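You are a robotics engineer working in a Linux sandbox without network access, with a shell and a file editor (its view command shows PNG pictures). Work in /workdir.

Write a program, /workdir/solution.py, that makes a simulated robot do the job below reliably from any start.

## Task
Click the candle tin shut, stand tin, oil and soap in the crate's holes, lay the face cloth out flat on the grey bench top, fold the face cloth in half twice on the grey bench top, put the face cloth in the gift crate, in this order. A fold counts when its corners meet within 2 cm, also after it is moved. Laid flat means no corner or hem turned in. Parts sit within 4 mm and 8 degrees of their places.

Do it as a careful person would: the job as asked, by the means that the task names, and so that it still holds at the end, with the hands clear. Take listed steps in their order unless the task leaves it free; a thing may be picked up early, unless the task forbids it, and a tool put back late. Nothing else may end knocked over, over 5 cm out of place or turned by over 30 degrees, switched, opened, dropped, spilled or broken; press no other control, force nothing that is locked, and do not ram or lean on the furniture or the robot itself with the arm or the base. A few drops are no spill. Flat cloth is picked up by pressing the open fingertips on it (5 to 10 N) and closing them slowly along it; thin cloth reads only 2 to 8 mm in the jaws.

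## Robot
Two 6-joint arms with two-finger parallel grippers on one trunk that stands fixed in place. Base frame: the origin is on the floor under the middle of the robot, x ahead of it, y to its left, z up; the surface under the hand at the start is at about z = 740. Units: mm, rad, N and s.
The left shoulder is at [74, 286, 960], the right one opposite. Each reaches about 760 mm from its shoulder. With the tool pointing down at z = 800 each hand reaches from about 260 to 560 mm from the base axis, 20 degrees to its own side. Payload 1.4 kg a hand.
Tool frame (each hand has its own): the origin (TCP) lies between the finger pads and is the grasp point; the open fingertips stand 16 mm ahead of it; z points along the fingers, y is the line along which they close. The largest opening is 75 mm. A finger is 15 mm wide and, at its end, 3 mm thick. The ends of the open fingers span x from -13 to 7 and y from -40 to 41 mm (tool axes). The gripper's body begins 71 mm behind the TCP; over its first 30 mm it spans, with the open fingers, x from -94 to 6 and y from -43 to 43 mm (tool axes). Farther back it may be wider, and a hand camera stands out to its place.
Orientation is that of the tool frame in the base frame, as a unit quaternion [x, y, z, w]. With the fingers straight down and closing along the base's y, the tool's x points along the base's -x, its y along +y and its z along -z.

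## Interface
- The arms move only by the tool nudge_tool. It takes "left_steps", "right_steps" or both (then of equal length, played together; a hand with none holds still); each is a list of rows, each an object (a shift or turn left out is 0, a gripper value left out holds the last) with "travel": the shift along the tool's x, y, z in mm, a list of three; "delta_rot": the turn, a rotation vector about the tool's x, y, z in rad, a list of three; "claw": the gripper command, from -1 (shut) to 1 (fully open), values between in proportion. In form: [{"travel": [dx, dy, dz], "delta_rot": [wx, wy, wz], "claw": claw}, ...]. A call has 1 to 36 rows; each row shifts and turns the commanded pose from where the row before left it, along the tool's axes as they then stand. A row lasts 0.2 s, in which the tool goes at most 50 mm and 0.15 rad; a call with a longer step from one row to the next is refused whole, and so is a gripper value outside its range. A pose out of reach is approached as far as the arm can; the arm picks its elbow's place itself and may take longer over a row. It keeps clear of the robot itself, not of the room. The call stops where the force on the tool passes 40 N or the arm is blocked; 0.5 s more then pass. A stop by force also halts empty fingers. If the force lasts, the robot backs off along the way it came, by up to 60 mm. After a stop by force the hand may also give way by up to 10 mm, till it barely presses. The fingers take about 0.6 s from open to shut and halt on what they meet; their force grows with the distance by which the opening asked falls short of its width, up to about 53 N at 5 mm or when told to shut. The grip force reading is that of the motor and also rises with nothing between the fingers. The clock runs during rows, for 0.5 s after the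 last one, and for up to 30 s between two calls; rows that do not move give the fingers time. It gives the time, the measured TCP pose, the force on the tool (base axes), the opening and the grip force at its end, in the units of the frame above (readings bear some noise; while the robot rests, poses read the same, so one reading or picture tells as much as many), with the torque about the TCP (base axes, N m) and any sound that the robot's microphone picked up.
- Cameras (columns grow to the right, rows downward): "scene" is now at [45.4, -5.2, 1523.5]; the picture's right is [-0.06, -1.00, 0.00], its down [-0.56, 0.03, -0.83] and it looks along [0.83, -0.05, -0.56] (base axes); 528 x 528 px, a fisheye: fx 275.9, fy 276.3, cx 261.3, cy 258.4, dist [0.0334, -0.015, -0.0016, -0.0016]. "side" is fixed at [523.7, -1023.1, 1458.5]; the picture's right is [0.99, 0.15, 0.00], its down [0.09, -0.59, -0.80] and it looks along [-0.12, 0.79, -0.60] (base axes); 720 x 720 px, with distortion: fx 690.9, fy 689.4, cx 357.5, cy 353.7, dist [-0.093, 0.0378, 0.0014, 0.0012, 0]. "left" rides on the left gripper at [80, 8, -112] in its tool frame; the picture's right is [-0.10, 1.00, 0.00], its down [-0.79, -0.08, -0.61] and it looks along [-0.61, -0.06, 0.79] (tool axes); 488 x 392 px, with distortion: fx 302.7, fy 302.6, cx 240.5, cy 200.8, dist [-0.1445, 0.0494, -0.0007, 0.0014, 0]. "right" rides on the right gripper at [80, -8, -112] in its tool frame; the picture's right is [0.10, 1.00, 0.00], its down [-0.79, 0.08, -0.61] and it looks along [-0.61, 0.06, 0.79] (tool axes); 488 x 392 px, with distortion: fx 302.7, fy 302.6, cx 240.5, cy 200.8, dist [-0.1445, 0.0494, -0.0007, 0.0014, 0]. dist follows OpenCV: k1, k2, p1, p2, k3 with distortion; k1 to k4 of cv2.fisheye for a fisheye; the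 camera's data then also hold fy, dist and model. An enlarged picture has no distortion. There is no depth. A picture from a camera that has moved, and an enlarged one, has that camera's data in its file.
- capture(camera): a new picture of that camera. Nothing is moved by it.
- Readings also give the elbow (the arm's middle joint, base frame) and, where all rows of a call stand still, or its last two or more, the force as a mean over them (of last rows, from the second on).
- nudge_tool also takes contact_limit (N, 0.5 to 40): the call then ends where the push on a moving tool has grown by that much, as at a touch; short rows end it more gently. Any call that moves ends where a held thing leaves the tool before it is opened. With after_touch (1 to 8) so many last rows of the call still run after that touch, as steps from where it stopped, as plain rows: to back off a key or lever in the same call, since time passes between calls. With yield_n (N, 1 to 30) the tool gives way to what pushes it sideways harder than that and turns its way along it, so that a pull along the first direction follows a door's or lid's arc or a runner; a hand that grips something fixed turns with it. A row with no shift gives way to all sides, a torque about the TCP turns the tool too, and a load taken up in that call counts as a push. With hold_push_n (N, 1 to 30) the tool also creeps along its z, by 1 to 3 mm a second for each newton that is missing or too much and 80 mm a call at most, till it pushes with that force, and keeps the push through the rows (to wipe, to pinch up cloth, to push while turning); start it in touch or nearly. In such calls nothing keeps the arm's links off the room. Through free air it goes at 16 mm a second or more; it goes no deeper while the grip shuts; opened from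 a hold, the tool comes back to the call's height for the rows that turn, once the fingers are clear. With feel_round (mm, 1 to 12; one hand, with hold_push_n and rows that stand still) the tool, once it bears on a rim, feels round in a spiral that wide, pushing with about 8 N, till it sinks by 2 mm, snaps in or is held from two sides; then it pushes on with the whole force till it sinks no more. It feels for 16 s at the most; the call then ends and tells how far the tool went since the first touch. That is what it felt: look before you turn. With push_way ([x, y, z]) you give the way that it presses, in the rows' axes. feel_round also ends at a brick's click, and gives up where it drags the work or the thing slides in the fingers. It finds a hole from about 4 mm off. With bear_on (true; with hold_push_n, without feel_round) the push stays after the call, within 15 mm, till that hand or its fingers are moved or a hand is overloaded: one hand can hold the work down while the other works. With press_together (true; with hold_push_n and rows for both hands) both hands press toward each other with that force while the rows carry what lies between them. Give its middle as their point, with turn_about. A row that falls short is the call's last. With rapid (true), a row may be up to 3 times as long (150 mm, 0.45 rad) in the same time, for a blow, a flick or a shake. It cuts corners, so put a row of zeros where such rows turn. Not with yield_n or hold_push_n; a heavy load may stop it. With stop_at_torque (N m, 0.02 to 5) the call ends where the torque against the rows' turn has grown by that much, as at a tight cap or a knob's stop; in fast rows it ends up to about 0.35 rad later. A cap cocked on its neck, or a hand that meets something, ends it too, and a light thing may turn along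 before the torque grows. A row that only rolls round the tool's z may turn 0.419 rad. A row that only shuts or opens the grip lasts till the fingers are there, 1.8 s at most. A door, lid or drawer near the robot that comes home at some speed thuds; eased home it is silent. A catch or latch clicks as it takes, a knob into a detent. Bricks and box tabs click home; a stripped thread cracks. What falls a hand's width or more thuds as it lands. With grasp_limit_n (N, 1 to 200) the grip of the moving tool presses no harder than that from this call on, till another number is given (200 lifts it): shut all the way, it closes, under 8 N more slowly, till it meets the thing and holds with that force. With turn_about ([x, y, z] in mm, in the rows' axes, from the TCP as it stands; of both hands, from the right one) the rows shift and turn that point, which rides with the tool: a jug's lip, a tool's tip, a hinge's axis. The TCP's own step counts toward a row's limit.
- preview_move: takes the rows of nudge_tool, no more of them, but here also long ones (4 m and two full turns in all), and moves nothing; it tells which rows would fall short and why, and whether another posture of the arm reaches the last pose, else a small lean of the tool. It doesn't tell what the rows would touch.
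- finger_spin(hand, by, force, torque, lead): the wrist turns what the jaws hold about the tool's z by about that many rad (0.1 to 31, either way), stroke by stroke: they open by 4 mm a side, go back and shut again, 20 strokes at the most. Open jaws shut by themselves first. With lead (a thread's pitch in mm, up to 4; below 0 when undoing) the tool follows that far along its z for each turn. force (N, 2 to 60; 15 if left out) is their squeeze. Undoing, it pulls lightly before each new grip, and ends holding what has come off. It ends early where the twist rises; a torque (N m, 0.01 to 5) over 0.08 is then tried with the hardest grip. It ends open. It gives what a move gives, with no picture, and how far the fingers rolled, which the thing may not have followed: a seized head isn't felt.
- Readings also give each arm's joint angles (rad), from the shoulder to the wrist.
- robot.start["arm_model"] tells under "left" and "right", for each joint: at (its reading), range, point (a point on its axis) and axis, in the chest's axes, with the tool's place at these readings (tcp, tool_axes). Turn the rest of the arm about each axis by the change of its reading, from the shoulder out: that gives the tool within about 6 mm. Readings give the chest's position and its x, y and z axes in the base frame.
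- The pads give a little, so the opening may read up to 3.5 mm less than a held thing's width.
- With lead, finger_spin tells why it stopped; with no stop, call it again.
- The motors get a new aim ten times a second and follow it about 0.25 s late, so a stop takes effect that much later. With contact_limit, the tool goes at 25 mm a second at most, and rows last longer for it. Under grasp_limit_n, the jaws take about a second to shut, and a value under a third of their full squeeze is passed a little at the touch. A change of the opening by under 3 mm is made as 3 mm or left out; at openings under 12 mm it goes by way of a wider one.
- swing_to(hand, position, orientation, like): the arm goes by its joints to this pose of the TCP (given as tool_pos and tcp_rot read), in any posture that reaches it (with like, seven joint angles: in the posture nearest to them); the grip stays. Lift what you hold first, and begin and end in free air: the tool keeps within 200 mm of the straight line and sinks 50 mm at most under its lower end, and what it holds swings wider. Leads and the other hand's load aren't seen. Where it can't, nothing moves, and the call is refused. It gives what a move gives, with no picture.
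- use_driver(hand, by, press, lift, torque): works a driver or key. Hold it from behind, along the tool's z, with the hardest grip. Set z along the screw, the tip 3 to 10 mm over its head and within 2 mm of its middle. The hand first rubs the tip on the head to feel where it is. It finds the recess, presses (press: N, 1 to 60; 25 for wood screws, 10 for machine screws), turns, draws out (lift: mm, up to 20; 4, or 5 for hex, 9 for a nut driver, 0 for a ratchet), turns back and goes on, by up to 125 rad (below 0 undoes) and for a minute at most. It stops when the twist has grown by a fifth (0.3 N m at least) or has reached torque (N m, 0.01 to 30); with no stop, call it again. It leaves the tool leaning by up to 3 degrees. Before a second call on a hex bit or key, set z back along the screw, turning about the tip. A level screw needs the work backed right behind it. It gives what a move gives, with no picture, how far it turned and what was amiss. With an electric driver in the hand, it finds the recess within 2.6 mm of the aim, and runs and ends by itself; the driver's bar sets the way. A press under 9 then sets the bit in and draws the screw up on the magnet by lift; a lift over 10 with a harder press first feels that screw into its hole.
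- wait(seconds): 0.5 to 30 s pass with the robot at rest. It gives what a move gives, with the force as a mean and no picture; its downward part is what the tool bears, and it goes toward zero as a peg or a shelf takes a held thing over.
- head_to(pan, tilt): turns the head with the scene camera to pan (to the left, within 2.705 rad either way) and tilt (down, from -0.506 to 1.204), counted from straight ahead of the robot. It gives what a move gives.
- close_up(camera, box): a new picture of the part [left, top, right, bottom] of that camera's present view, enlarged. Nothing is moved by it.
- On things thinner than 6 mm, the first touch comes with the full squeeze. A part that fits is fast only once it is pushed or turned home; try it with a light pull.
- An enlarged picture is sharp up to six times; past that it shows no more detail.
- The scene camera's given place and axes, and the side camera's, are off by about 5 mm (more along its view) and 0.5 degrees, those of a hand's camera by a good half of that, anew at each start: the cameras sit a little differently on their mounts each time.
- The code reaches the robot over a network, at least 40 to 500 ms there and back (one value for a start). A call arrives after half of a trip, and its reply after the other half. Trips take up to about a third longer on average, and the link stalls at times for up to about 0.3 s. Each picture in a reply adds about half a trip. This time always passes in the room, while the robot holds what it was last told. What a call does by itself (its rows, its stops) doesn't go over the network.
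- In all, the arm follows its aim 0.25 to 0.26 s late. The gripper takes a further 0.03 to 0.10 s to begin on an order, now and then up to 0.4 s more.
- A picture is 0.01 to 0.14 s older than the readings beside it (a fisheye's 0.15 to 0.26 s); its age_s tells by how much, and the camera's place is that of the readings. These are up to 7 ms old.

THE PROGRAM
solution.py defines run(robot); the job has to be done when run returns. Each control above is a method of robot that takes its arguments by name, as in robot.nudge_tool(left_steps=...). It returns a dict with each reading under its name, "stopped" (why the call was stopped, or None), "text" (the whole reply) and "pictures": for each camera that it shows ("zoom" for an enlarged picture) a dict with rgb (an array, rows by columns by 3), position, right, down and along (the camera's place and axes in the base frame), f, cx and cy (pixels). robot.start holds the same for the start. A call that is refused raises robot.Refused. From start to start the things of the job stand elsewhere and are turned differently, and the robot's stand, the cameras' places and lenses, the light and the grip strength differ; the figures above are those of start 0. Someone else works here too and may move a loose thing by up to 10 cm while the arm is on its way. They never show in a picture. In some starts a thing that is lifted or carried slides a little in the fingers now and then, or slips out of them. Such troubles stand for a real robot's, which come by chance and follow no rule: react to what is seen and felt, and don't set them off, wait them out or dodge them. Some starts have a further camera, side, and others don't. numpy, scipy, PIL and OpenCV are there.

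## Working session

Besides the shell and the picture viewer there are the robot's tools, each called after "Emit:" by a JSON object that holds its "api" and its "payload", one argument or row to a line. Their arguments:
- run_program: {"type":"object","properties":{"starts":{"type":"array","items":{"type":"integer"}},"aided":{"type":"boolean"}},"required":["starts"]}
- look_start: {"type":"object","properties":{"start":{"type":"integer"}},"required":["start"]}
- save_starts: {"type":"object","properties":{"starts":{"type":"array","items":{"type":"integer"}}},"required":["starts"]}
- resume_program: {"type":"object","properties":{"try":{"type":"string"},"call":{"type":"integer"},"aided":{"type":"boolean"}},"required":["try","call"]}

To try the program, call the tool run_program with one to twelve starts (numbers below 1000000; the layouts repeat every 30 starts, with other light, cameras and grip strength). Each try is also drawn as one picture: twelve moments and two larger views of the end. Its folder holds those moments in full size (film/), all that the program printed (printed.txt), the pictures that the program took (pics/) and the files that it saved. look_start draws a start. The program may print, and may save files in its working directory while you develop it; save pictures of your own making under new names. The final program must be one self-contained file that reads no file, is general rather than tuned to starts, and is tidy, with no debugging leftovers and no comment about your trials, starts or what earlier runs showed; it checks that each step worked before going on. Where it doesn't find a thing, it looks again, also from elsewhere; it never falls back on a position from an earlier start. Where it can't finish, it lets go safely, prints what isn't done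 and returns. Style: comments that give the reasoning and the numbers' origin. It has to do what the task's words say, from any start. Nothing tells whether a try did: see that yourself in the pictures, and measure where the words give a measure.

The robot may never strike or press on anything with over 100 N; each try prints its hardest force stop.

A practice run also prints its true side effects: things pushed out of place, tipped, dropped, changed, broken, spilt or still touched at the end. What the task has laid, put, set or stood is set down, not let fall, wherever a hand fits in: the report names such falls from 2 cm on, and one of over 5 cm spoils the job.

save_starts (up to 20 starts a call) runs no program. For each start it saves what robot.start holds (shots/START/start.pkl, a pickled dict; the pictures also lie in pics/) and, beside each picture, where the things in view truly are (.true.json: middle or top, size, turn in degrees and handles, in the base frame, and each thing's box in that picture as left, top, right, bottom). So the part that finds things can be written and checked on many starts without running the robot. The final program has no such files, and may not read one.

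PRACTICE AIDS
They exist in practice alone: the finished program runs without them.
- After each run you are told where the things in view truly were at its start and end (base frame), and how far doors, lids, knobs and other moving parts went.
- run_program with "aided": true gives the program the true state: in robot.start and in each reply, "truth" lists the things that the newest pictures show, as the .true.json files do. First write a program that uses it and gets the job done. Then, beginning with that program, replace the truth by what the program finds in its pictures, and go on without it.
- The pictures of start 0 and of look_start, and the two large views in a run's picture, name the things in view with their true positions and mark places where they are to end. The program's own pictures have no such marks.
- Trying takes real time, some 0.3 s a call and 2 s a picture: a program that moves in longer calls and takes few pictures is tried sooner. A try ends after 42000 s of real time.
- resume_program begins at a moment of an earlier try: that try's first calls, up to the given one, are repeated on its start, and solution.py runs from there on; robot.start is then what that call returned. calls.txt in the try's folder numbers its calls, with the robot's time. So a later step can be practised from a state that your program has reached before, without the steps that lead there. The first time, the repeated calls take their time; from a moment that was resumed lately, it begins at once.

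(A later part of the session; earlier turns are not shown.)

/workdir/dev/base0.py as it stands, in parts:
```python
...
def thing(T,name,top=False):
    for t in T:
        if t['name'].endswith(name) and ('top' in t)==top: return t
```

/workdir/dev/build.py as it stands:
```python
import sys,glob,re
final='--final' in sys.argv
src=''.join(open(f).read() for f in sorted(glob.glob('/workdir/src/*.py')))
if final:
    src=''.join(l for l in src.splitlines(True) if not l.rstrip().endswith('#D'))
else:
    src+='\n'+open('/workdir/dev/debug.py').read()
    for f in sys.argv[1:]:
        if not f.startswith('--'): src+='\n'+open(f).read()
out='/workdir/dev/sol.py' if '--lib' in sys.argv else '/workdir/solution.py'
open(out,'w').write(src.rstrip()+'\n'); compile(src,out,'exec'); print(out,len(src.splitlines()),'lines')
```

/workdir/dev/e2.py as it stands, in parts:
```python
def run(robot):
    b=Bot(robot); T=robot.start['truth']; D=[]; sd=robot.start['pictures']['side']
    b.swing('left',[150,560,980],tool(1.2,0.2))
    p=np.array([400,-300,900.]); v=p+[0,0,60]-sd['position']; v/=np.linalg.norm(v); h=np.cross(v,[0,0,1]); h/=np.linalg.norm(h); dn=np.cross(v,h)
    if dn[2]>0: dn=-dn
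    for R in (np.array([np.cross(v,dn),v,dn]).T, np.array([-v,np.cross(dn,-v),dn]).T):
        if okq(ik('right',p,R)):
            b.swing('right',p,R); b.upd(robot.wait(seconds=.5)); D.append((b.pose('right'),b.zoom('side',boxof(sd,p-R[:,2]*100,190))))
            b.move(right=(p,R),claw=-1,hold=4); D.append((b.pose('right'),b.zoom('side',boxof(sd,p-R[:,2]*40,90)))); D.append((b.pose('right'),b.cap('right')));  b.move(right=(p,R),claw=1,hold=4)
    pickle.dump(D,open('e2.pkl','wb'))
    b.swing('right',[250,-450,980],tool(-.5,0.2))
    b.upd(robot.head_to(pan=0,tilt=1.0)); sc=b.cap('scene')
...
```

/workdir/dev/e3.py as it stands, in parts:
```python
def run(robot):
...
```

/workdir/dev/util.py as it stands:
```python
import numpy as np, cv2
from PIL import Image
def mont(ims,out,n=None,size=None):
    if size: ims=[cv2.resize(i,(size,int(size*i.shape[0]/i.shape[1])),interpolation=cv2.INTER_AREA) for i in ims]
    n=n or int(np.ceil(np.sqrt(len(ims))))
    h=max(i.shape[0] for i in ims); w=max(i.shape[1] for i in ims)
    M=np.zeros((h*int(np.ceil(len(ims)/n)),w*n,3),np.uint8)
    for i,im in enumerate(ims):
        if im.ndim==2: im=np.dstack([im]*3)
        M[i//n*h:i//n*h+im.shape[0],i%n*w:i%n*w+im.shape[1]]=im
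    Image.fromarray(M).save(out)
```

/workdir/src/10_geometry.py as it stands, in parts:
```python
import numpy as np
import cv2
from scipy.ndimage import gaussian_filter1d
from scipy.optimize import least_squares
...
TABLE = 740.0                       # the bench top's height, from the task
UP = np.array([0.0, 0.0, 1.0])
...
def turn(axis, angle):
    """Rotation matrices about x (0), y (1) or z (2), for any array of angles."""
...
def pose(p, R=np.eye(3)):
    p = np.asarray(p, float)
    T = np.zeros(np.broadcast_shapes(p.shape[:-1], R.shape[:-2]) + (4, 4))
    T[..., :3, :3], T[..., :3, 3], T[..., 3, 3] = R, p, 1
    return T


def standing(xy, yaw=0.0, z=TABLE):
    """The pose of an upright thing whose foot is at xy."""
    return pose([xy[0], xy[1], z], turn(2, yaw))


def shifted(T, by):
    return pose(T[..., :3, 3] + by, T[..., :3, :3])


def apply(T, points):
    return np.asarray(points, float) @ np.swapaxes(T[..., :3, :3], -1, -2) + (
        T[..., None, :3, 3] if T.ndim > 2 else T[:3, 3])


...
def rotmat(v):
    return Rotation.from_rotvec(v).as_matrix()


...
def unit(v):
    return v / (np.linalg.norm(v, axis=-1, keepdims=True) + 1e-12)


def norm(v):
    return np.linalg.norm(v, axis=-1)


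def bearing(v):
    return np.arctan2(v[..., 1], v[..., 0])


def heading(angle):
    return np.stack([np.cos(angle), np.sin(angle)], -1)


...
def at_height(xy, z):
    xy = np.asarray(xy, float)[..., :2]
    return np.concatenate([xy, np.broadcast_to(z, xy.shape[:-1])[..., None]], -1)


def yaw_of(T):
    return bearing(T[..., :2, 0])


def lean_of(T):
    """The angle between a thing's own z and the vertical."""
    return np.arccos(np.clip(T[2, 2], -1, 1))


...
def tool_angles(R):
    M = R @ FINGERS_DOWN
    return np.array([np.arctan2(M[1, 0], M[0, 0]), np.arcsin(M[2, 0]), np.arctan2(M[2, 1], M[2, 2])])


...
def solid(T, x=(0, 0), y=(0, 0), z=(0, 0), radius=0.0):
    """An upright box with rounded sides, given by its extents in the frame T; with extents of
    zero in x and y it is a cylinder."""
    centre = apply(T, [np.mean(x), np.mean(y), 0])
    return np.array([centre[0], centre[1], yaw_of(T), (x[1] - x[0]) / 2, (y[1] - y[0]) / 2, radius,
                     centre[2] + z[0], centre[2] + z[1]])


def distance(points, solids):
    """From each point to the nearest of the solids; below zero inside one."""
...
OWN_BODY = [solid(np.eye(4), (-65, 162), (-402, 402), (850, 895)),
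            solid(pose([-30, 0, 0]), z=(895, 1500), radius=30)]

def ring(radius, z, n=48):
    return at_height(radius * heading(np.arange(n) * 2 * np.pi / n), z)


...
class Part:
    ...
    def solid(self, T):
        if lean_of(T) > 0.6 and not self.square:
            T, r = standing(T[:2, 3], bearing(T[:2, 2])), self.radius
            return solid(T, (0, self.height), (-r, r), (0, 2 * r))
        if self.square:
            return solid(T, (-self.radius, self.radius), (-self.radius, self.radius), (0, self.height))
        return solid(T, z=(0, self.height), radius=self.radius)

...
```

View /workdir/dev/m1.png

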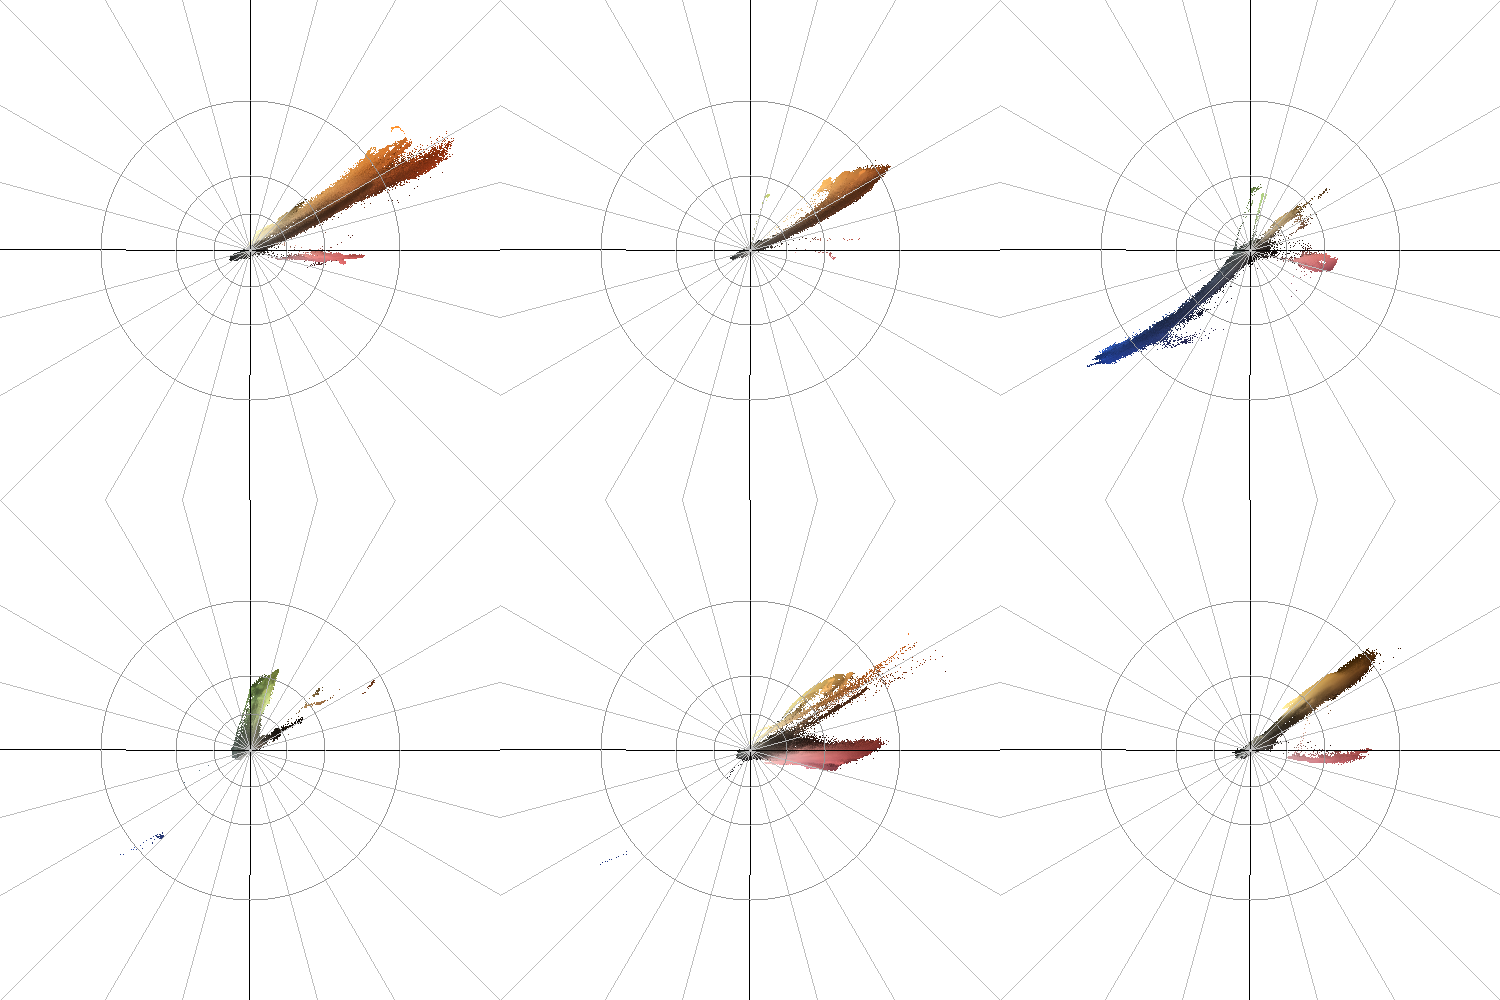

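```bash
cd /workdir && python3 - <<'E'
s=open('src/10_geometry.py').read()
s=s.replace('''import numpy as np
import cv2
from scipy.ndimage''','''from functools import cached_property

import cv2
import numpy as np
from numpy.linalg import inv
from scipy.ndimage''')
i=s.index('def ring(radius')
open('src/10_geometry.py','w').write(s[:i].rstrip()+'\n')
E
cat > src/15_things.py <<'E'


# ------------------------------------------------------------------ things

def ring(radius, z, at=(0, 0), n=48):
    return at_height(at + radius * heading(np.arange(n) * 2 * np.pi / n), z)


def rectangle(half_x, half_y, z, at=(0, 0)):
    return at_height(at + np.array([(-1, -1), (1, -1), (1, 1), (-1, 1)]) * (half_x, half_y), z)


def rounded_cube(size, r):
    grid = np.stack(np.meshgrid(*[(0, 0.4, 1)] * 3), -1).reshape(-1, 3)[1:]
    corner = size / 2 - r + r * unit(grid)
    return np.vstack([corner * (a, b, c) for a in (-1, 1) for b in (-1, 1) for c in (-1, 1)]) + UP * size / 2


def along_loop(corners, spacing):
    """Evenly spaced points on a closed polygon, and its direction at each."""
    sides = np.roll(corners, -1, 0) - corners
    ends = np.cumsum(norm(sides))
    n = max(int(ends[-1] / spacing), 8)
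    at = (np.arange(n) + 0.5) * ends[-1] / n
    i = np.searchsorted(ends, at)
    return corners[i] + sides[i] - unit(sides[i]) * (ends[i] - at)[:, None], unit(sides[i])


class Thing:
    """A rigid thing; its frame is at the middle of its foot. `hulls` are its convex pieces, which
    make its outline in a picture, and `lines` the closed edges that may show within that outline."""

    def __init__(self, name, colour, hulls, lines=(), square=False):
        self.name, self.colour, self.hulls, self.lines, self.square = name, colour, hulls, lines, square
        corners = np.vstack(hulls)
        self.radius, self.height = corners[:, 0].max(), corners[:, 2].max()
        self.middle = UP * self.height / 2

    def bodies(self, T):
        return [apply(T, hull) for hull in self.hulls]

    def solids(self, T):
        r = self.radius
        if self.square:
            return [solid(T, (-r, r), (-r, r), (0, self.height))]
        if lean_of(T) > 0.6:
            return [solid(standing(T[:2, 3], bearing(T[:2, 2]), T[2, 3]), (0, self.height), (-r, r), (-r, r))]
        return [solid(T, z=(0, self.height), radius=r)]

    def spheres(self):
        reach = self.radius * (1.3 if self.square else 1.0) - 3
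        centres = np.vstack([ring(reach, z, n=12) for z in (3, self.height / 2, self.height - 3)])
        return np.c_[centres, np.full(len(centres), 3.0)]


class Crate(Thing):
    """The crate's x points from the cloth's bay to the block with the holes."""
    X, Y, RIM, WALL, FLOOR = 142.0, 102.0, 40.0, 6.0, 5.0
    BLOCK_X, BLOCK_TOP = 60.0, 22.0

    def __init__(self):
        x, y, w, top = self.X, self.Y, self.WALL, self.BLOCK_TOP
        block = rectangle((x - w - self.BLOCK_X) / 2, y - w, top, ((x - w + self.BLOCK_X) / 2, 0))
        lines = [rectangle(x, y, self.RIM), rectangle(x - w, y - w, self.RIM), block,
                 ring(27.75, top, HOLES["tin"]), ring(14.75, top, HOLES["oil"]),
                 rectangle(17.8, 17.8, top, HOLES["soap"])]
        super().__init__("crate", "wood", [np.vstack([rectangle(x, y, 0), lines[0]])], lines)

    def solids(self, T):
        x, y, w, high = self.X, self.Y, self.WALL, (0, self.RIM)
        return [solid(T, (-x, x), (-y, y), (0, self.FLOOR)),
                solid(T, (self.BLOCK_X, x), (-y, y), (0, self.BLOCK_TOP)),
                solid(T, (-x, w - x), (-y, y), high), solid(T, (x - w, x), (-y, y), high),
                solid(T, (-x, x), (-y, w - y), high), solid(T, (-x, x), (y - w, y), high)]


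# All sizes, and the holes' places in the crate's frame, were measured in enlarged pictures.
# The holes leave 0.75 mm all round each thing.
HOLES = {"tin": np.array([98.0, 60.0]), "oil": np.array([98.0, -7.0]), "soap": np.array([98.0, -66.0])}
CRATE = Crate()
BAY = np.array([(CRATE.BLOCK_X - CRATE.X + CRATE.WALL) / 2, 0.0, CRATE.FLOOR])
LID_SEAT = 40.0                     # the height of the lid's rim on the shut tin
TIN_BODY = np.vstack([ring(26.2, 0), ring(27.0, 0.8), ring(27.0, 39.5)])
LID_SKIN = np.vstack([ring(27.8, 0), ring(27.8, 11.3), ring(26.8, 12.4)])
LID = Thing("lid", "copper", [LID_SKIN])
OPEN_TIN = Thing("open tin", "copper", [TIN_BODY, np.vstack([ring(25.6, 40), ring(25.6, 50)])], [ring(25.6, 50)])
TIN = Thing("tin", "copper", [TIN_BODY, LID_SKIN + UP * LID_SEAT])
OIL = Thing("oil", "blue", [np.vstack([ring(12.5, 0), ring(14, 2), ring(14, 52), ring(12.5, 56)]),
                            np.vstack([ring(9, 63), ring(9, 75), ring(8, 76)])])
SOAP = Thing("soap", "green", [rounded_cube(34, 2.0)], square=True)
BENCH = np.array([265.0, 540.0])    # half its depth and length; its frame's x points to the wall
BENCH_TOP = Thing("bench", "grey", [rectangle(*BENCH, 0)])
E
cat > src/20_camera.py <<'E'


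# ----------------------------------------------------------------- cameras
# Hue range (degrees) and least strength of each colour, in log-chroma about the bench's grey:
# that takes out the cameras' casts and the shading.
COLOURS = {"pink": (-25, 12, 0.2), "copper": (14, 44, 0.3), "wood": (30, 56, 0.25),
           "dark copper": (14, 31, 0.4), "green": (58, 125, 0.16), "blue": (-165, -110, 0.3)}


def camera_pose(picture):
    return pose(picture["position"], np.array([picture["right"], picture["down"], picture["along"]], float).T)


def grown(mask, pixels):
    size = 2 * int(round(pixels)) + 1
    return cv2.dilate(mask.astype(np.uint8), cv2.getStructuringElement(cv2.MORPH_ELLIPSE, (size, size))) > 0


def blobs(mask):
    """The connected parts of a mask as (area, centre, label), largest first, and the labels' image."""
    n, labels, stats, centres = cv2.connectedComponentsWithStats(mask.astype(np.uint8))
    return sorted([(stats[i, 4], centres[i], i) for i in range(1, n)], key=lambda b: -b[0]), labels


def painted(outlines, shape):
    mask = np.zeros(shape, np.uint8)
    for corners in outlines:
        hull = cv2.convexHull(np.clip(corners, -2e4, 2e4).astype(np.float32))
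        cv2.fillConvexPoly(mask, np.round(hull * 8).astype(np.int32), 1, shift=3)
    return mask > 0


class View:
    """A picture with the true pose T of its camera, whose axes are right, down and along.
    `screens` are convex bodies, each given by its corners, that hide what lies behind them."""

    def __init__(self, picture, T, bench=None, screens=()):
        self.rgb = np.asarray(picture["rgb"], np.float32)
        self.shape, self.size = self.rgb.shape[:2], np.array(self.rgb.shape[1::-1])
        self.focal = np.array([picture["f"], picture.get("fy", picture["f"])], float)
        self.centre = np.array([picture["cx"], picture["cy"]], float)
        self.fisheye = picture.get("model") == "fisheye"
        k = np.asarray(picture.get("dist", np.zeros(5)), float)
        self.radial = np.r_[k[[3, 2, 1, 0]] if self.fisheye else k[[4, 1, 0]], 1]
        self.tangential = np.zeros(2) if self.fisheye else k[[3, 2]]
        self.T, self.bench, self.screens = T, bench, list(screens)

    @property
    def eye(self):
        return self.T[:3, 3]

    def distort(self, xy):
        r2 = np.minimum((xy ** 2).sum(-1, keepdims=True), 2.5)      # the polynomial holds only so far out
        return xy * (np.polyval(self.radial, r2) + 2 * (xy @ self.tangential)[..., None]) + self.tangential * r2

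    def pixels(self, points):
        local = (np.asarray(points, float) - self.eye) @ self.T[:3, :3]
        if self.fisheye:
            xy = unit(local[..., :2]) * np.arctan2(norm(local[..., :2]), local[..., 2])[..., None]
        else:
            xy = local[..., :2] / np.maximum(local[..., 2:], 1.0)
        return self.distort(xy) * self.focal + self.centre

    def rays(self, pixels):
        seen = (np.asarray(pixels, float) - self.centre) / self.focal
        xy = seen.copy()
        for _ in range(8):
            xy += seen - self.distort(xy)
        local = at_height(unit(xy) * np.sin(norm(xy))[..., None], np.cos(norm(xy))) if self.fisheye \
            else unit(at_height(xy, 1.0))
        return local @ self.T[:3, :3].T

    def on_level(self, pixels, z):
        rays = self.rays(pixels)
        return self.eye + rays * (z - self.eye[2]) / np.minimum(rays[..., 2:], -1e-2)

    def scale(self, point):
        """Pixels per mm at a point."""
        return norm(self.pixels(point + self.T[:3, 0]) - self.pixels(point))

    def within(self, pixels, margin=3):
        return ((pixels >= margin) & (pixels <= self.size - 1 - margin)).all(-1)

    def sample(self, image, pixels):
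        grid = pixels.reshape(-1, pixels.shape[-2], 2).astype(np.float32)
        values = cv2.remap(np.asarray(image, np.float32), grid[..., 0], grid[..., 1], cv2.INTER_LINEAR,
                           borderMode=cv2.BORDER_REPLICATE)
        return values.reshape(pixels.shape[:-1] + image.shape[2:])

    def silhouette(self, bodies):
        return painted([self.pixels(corners) for corners in bodies], self.shape)

    def over_bench(self, margin):
        """The mask of the pixels that look at the bench top, widened by `margin` mm."""
        if self.bench is None:
            return np.ones(self.shape, bool)
        n = self.size // 4
        grid = np.stack(np.meshgrid(np.arange(n[0]), np.arange(n[1])), -1) * 4 + 1.5
        beyond = (abs(apply(inv(self.bench), self.on_level(grid, TABLE))[..., :2]) - BENCH).max(-1)
        return cv2.resize(beyond.astype(np.float32), tuple(self.size)) < margin

    @cached_property
    def screened(self):
        return grown(self.silhouette(self.screens), 4)

    @cached_property
    def tones(self):
        """Hue, strength of colour and lightness, each against the bench's grey."""
        smooth = cv2.GaussianBlur(self.rgb, (0, 0), 0.8)
        r, g, b = np.moveaxis(np.log(smooth + 8), -1, 0)
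        chroma, light = np.dstack([r - (g + b) / 2, 0.866 * (g - b)]), smooth.mean(2)
        dull = (norm(chroma) < 0.25) & (light > 50) & (light < 175)
        top = dull & self.over_bench(-10) & ~self.screened
        dull = top if top.sum() > 1500 else dull
        if dull.any():
            chroma, light = chroma - np.median(chroma[dull], 0), light / np.median(light[dull])
        return np.degrees(bearing(chroma)), norm(chroma), light

    def mask(self, colour):
        hue, strength, light = self.tones
        if colour == "grey":
            found = (strength < 0.15) & (light > 0.6) & (light < 1.4)
        elif colour == "cream":
            found = (strength < 0.45) & (light > 1.5) & (hue > 20) & (hue < 130)
        else:
            low, high, least = COLOURS[colour]
            found = (hue > low) & (hue < high) & (strength > least)
        return found & ~self.screened

    def hidden(self, points, solids):
        """Which points lie outside the picture, behind a screen or behind one of the solids."""
        pixels = self.pixels(points)
        steps = np.r_[2:100:3, 100:260:10][:, None, None]       # a crate's wall is 6 mm thick
        sight = points + np.minimum(steps, norm(self.eye - points)[:, None]) * unit(self.eye - points)
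        return (~self.within(pixels) | (self.sample(self.screened, pixels) > 0)
                | (distance(sight, solids).min(0) < -0.3))


# ------------------------------------------------- finding things in a view

def slide(view, evidence, bodies, reach):
    """Slides the silhouette of `bodies` by up to `reach` pixels to where the evidence (+1 for the
    thing's colour, -1 for bare bench) fills it and ends round it. Gives the shift and the score."""
    outlines = [np.clip(view.pixels(corners), -400, 900) for corners in bodies]
    low, high = np.vstack(outlines).min(0), np.vstack(outlines).max(0)
    rim, reach = max(2, int(0.1 * (high - low).min())), int(reach) + 1
    low, high = low.astype(int) - rim - 1, high.astype(int) + rim + 2
    inside = painted([o - low for o in outlines], tuple((high - low)[::-1]))
    template = (1.5 * inside - 0.5 * grown(inside, rim)).astype(np.float32) / max(inside.sum(), 1)
    window = cv2.warpAffine(evidence.astype(np.float32), np.c_[np.eye(2), reach - low],
                            tuple(high - low + 2 * reach))
    _, score, _, at = cv2.minMaxLoc(cv2.matchTemplate(window, template, cv2.TM_CCORR))
    return np.array(at, float) - reach, score


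def slide_onto(view, evidence, thing, T, reach):
    """The pose, level with T and within about `reach` mm of it, that suits the evidence best."""
    score = 0.0
    for share in (1.0, 0.25):       # twice, since the silhouette changes with the place
        middle = apply(T, thing.middle)
        shift, score = slide(view, evidence, thing.bodies(T), min(share * reach * view.scale(middle), 150))
        T = shifted(T, view.on_level(view.pixels(middle) + shift, middle[2]) - middle)
    return T, score


def edges_of(view, thing, T):
    """Points on a thing's edges in its own frame, their directions, and which are on its outline.
    The outline runs so that the thing lies to its right in the picture."""
    spacing = max(1.2, 5 / view.scale(T[:3, 3]), thing.radius / 25)
    hulls = []
    for hull in thing.hulls:
        pixels = view.pixels(apply(T, hull)) if not view.fisheye else apply(inv(view.T) @ T, hull)
        if view.fisheye:
            pixels = 300 * pixels[:, :2] / pixels[:, 2:]
        hulls.append(hull[cv2.convexHull(pixels.astype(np.float32), returnPoints=False)[:, 0]])
    outlines = [cv2.convexHull(view.pixels(apply(T, hull)).astype(np.float32)) for hull in hulls]
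    pieces = []
    for k, corners in enumerate(hulls + list(thing.lines)):
        points, ways = along_loop(corners, spacing)
        keep = np.ones(len(points), bool)
        if k < len(hulls):
            for other in outlines[:k] + outlines[k + 1:]:
                keep &= [cv2.pointPolygonTest(other, tuple(map(float, p)), False) < 0
                         for p in view.pixels(apply(T, points))]
        pieces.append((points[keep], ways[keep], np.full(keep.sum(), k < len(hulls))))
    return [np.concatenate(column) for column in zip(*pieces)]


def edge_offsets(view, image, pixels, normals, window, falling):
    """How far along each normal the image's nearest strong edge lies, and how clear it is. With
    `falling`, only edges count where the image's value drops."""
    steps = np.arange(-3 * window - 2, 3 * window + 2.1, 0.5)
    sideways = normals[:, ::-1] * (1, -1)
    profiles = np.mean([view.sample(image, (pixels + s * sideways)[:, None] + steps[:, None] * normals[:, None])
                        for s in (-1.5, -0.5, 0.5, 1.5)], 0)
    slope = gaussian_filter1d(profiles, 1.5, axis=1, order=1)
    strength = np.maximum(-slope, 0) if falling else norm(slope) / np.sqrt(3)
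    weights = strength ** 3 * np.exp(-0.5 * (steps / window) ** 2) + 1e-9
    total = weights.sum(1)
    return weights @ steps / total, total / (total + 30)        # half weight at about 2 levels a step


def fit_edges(view, thing, T, spread, solids=(), evidence=None, window=4.0):
    """Refines a pose until the thing's edges lie on those of the picture. `spread` tells how far
    it may shift along (mm) and turn about (rad) its own axes. The wide first rounds follow the
    outline in `evidence`. Gives the pose and the share of the visible edge points that agree."""
    spread = np.maximum(np.asarray(spread, float), 1e-5)
    centre = pose(thing.middle)

    def moved(x):
        return T @ centre @ pose(x[..., :3], rotmat(x[..., 3:])) @ inv(centre)

    x, share = np.zeros(6), 0.0
    windows = [w for w in (20, 13, 8, 5, 4, 3, 2.5, 2, 1.5, 1.5, 1.2, 1, 1, 1) if w <= window]
    for w in windows:
        now, rough = moved(x), evidence is not None and w > 2.5
        points, ways, outer = edges_of(view, thing, now)
        own = thing.solids(now) if thing is CRATE else []
        keep = ~view.hidden(apply(now, points), list(solids) + own) & (outer | (not rough))
        if keep.sum() < 10:
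            return now, 0.0
        points, ways = points[keep], ways[keep]
        pixels = view.pixels(apply(now, points))
        normals = unit(view.pixels(apply(now, points + 0.1 * ways)) - pixels)[:, ::-1] * (1, -1)
        offsets, clear = edge_offsets(view, 60 * evidence if rough else view.rgb, pixels, normals, w, rough)
        nudged = view.pixels(apply(moved(x + np.diag(spread) * 1e-3), points))
        J = ((nudged - pixels) * normals).sum(-1).T * 1e3
        step = np.zeros(6)
        for _ in range(5):
            # Neighbouring points err alike, so each counts as if it were off by the window's width.
            weights = clear / (1 + ((offsets - J @ step) / (0.5 * w)) ** 2) / w ** 2
            step = np.linalg.solve((J.T * weights) @ J + np.eye(6), (J.T * weights) @ offsets - x / spread)
        x += step * spread
        share = np.mean(clear * (abs(offsets - J @ step) < 0.7))
    show(view, apply(moved(x), points), thing.name, share)  #D
    return moved(x), share


def plan_view(view, image, centre, half, cell, z=TABLE):
    """An image as seen from straight above: rows run along x, columns along y."""
    steps = np.arange(-half, half + cell / 2, cell)
    grid = at_height(np.stack(np.meshgrid(steps, steps, indexing="ij"), -1) + centre[:2], z)
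    pixels = view.pixels(grid)
    values = view.sample(image, pixels)
    return (values.T * view.within(pixels, 0).T).T, grid


def best_rectangle(scores, grid, half):
    """The pose of the rectangle with these half sizes that holds the most of a plan view's scores."""
    cell, middle = norm(grid[0, 1] - grid[0, 0]), (len(grid) - 1) / 2
    size = tuple(int(2 * h / cell) // 2 * 2 + 1 for h in half[::-1])
    tries = []
    for yaw in np.radians(np.arange(-90, 90, 2.0)):
        R = turn(2, yaw)[:2, :2]
        back = np.c_[R.T, middle - R.T @ (middle, middle)]
        turned = cv2.warpAffine(scores.astype(np.float32), back, scores.shape,
                                flags=cv2.WARP_INVERSE_MAP | cv2.INTER_LINEAR)
        _, score, _, at = cv2.minMaxLoc(cv2.blur(turned, size, borderType=cv2.BORDER_CONSTANT))
        tries.append((score, yaw, grid.mean((0, 1))[:2] + R @ (np.array(at[::-1]) - middle) * cell))
    score, yaw, xy = max(tries, key=lambda t: t[0])
    return standing(xy, yaw), score
E
cat > dev/debug.py <<'E'

# ---- development only
import os, pickle, time, traceback
np.set_printoptions(precision=1, suppress=True, linewidth=190)
DEBUG = {'n': 0, 'rig': None, 'show': True, 'dir': '.', 'ims': None}
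def now():
    return DEBUG['rig'].time if DEBUG['rig'] is not None else 0.0
def log(*a):
    line = '%6.1f ' % now() + ' '.join('%.2f' % x if isinstance(x, (float, np.floating)) else str(x) for x in a)
    if DEBUG['rig'] is None: print(line)
    else: open('log.txt', 'a').write(line + '\n')
def save_image(im, name):
    DEBUG['n'] += 1
    if DEBUG['ims'] is not None: DEBUG['ims'].append(im); return
    os.makedirs(DEBUG['dir'] + '/dbg', exist_ok=True)
    cv2.imwrite('%s/dbg/%03d_%s.jpg' % (DEBUG['dir'], DEBUG['n'], name.replace(' ', '_')), im[..., ::-1], [cv2.IMWRITE_JPEG_QUALITY, 90])
def show(view, points, name, note=''):
    if not DEBUG['show']: return
    im = view.rgb.astype(np.uint8).copy()
    for p in np.clip(view.pixels(points), -1e4, 1e4).reshape(-1, 2): cv2.circle(im, (int(p[0] * 8), int(p[1] * 8)), 5, (0, 255, 255), -1, cv2.LINE_AA, 3)
    cv2.putText(im, '%s %s t=%.0f' % (name, '%.2f' % note if isinstance(note, (float, np.floating)) else note, now()), (4, 14), 0, 0.45, (255, 255, 0), 1, cv2.LINE_AA)
    save_image(im, name)
def fmt(T):
    return '%s %s' % (T[:3, 3], np.degrees(tool_angles(T[:3, :3])) if T[2, 2] < 0.2 else np.degrees([yaw_of(T), lean_of(T)]))
def true_thing(T, name):
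    for t in T or []:
        if t['name'].endswith(name) and 'centre' in t: return t
E
cat > /tmp/v4.py <<'E'
import sys; sys.path.insert(0,'dev')
import subprocess; subprocess.run(['python3','dev/build.py','--lib'])
exec(open('dev/sol.py').read())
from util import *
DEBUG['ims']=ims=[]
for s in (1,2,6,9,12,18,19,24,27,28):
    T,D=pickle.load(open(f'runs/006_start{s}/e3.pkl','rb')); t0=time.time()
    c=D['scene']; v=View(c,camera_pose(c))
    hue,strength,light=v.tones
    L,grid=plan_view(v,light,np.array([450.,0]),900,8.); S,_=plan_view(v,strength,np.array([450.,0]),900,8.)
    near=(abs(grid[...,0]-450)<150)&(abs(grid[...,1])<250)&(S<.15); ref=np.median(L[near])
    hid=v.hidden(grid.reshape(-1,3)[::1][:0],[]) if 0 else None
    sc=np.exp(-0.5*(np.log(L/ref+1e-3)/0.25)**2-0.5*(S/0.12)**2)-0.3*(L>1.5*ref)
    B,score=best_rectangle(sc,grid,BENCH)
    B2,share=fit_edges(v,BENCH_TOP,B,[15,15,0,0,0,.03],OWN_BODY,window=3)
    b=[t for t in T if 'bench' in t['name']]
    v=View(c,camera_pose(c),B2)
    ev=1.*(v.mask('wood')&v.over_bench(25))-v.mask('grey')
    P,grid=plan_view(v,ev,B2[:3,3],600,6.,TABLE+25); C,sc2=best_rectangle(P,grid,(CRATE.X,CRATE.Y))
    tc=true_thing(T,'crate')
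    c=D['crate']; v=View(c,camera_pose(c),B2); ev=1.*(v.mask('wood')&v.over_bench(40))-v.mask('grey')
    R=[fit_edges(v,CRATE,C@pose([0,0,0],turn(2,a)),[20,20,15,.02,.02,.1],evidence=ev,window=8) for a in (0,np.pi)]
    C2=max(R,key=lambda r:r[1])[0]
    print(s,fmt(B),fmt(B2),'%.2f %.2f'%(score,share),b[0]['top'] if b else '','| crate',fmt(C),'%.2f'%sc2,fmt(C2),'%.2f %.2f'%(R[0][1],R[1][1]),tc['centre'],tc['yaw'],'%.1fs'%(time.time()-t0))
mont(ims[0:3]+ims[6:9]+ims[15:18],'dev/m1.png',3)
E
python3 /tmp/v4.py
```

```text
/workdir/dev/sol.py 612 lines
1 [566.  -4. 740.] [0. 0.] [563.8  -2.2 740. ] [-0.3  0. ] 0.67 0.48 [573.0, 0.0, 740.0] | crate [ 604.4 -376.9  740. ] [-70.   0.] 1.00 [ 607.1 -383.3  742.7] [-70.9   0.8] 0.89 0.75 [603.0, -375.0, 760.0] -71.0 0.9s
2 [470. 164. 740.] [0. 0.] [475.1 149.6 740. ] [0.1 0. ] 0.63 0.50 [473.0, 150.0, 740.0] | crate [ 540.4 -136.1  740. ] [80.  0.] 1.00 [ 539.8 -137.3  733.4] [-101.4    0.3] 0.76 0.91 [543.0, -141.0, 760.0] -102.0 0.8s
6 [438. -92. 740.] [0. 0.] [434.1 -89.  740. ] [-0.5  0. ] 0.62 0.69 [423.0, -100.0, 740.0] | crate [ 505.8 -377.1  740. ] [-62.   0.] 1.00 [ 502.  -373.4  736.8] [-63.    0.2] 0.92 0.78 [502.0, -373.0, 760.0] -63.0 0.9s
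9 [ 574. -156.  740.] [0. 0.] [ 569.7 -145.5  740. ] [-0.3  0. ] 0.70 0.49 [573.0, -150.0, 740.0] | crate [ 670.1 -473.8  740. ] [12.  0.] 1.00 [ 676.9 -482.1  738. ] [13.8  0.5] 0.88 0.75 [667.0, -478.0, 760.0] 14.0 0.9s
12 [574. 252. 740.] [0. 0.] [571.7 248.6 740. ] [0.5 0. ] 0.70 0.52 [573.0, 250.0, 740.0] | crate [645.1 -93.1 740. ] [24.  0.] 1.00 [639.7 -91.8 741.7] [-155.2    0.8] 0.79 0.95 [627.0, -98.0, 760.0] -155.0 0.8s
18 [463.3 146.6 740. ] [42.  0.] [451.8 148.4 740. ] [42.7  0. ] 0.47 0.34 [441.0, 158.0, 740.0] | crate [688.5  11.  740. ] [22.  0.] 1.00 [679.7  10.6 740. ] [-157.2    0.2] 0.78 0.93 [679.0, 15.0, 760.0] -157.0 1.0s
19 [412.  413.7 740. ] [44.  0.] [406.4 405.4 740. ] [43.5  0. ] 0.44 0.47 [405.0, 405.0, 740.0] | crate [562.3 315.3 740. ] [-60.   0.] 0.94 [554.4 311.1 732.1] [-57.6   0.1] 0.79 0.68 [550.0, 306.0, 760.0] -58.0 0.9s
24 [469.3 151.9 740. ] [42.  0.] [454.  154.2 740. ] [43.4  0. ] 0.47 0.38  | crate [717.3 -24.1 740. ] [-66.   0.] 1.00 [721.6 -26.  735.2] [-65.3   0.2] 0.93 0.81 [711.0, -26.0, 760.0] -65.0 1.0s
27 [502.5  89.6 740. ] [44.  0.] [495.6  93.7 740. ] [44.5  0. ] 0.52 0.65 [511.0, 87.0, 740.0] | crate [715.2 -43.2 740. ] [-76.   0.] 1.00 [720.9 -42.2 728.8] [-77.5   0.6] 0.91 0.79 [733.0, -42.0, 760.0] -77.0 1.0s
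28 [438.  -4. 740.] [0. 0.] [438.1 -11.4 740. ] [0.3 0. ] 0.58 0.73 [423.0, 0.0, 740.0] | crate [ 497.7 -306.4  740. ] [-74.   0.] 1.00 [ 484.8 -299.6  744.8] [-74.8   0.3] 0.93 0.79 [485.0, -300.0, 760.0] -75.0 0.9s
```

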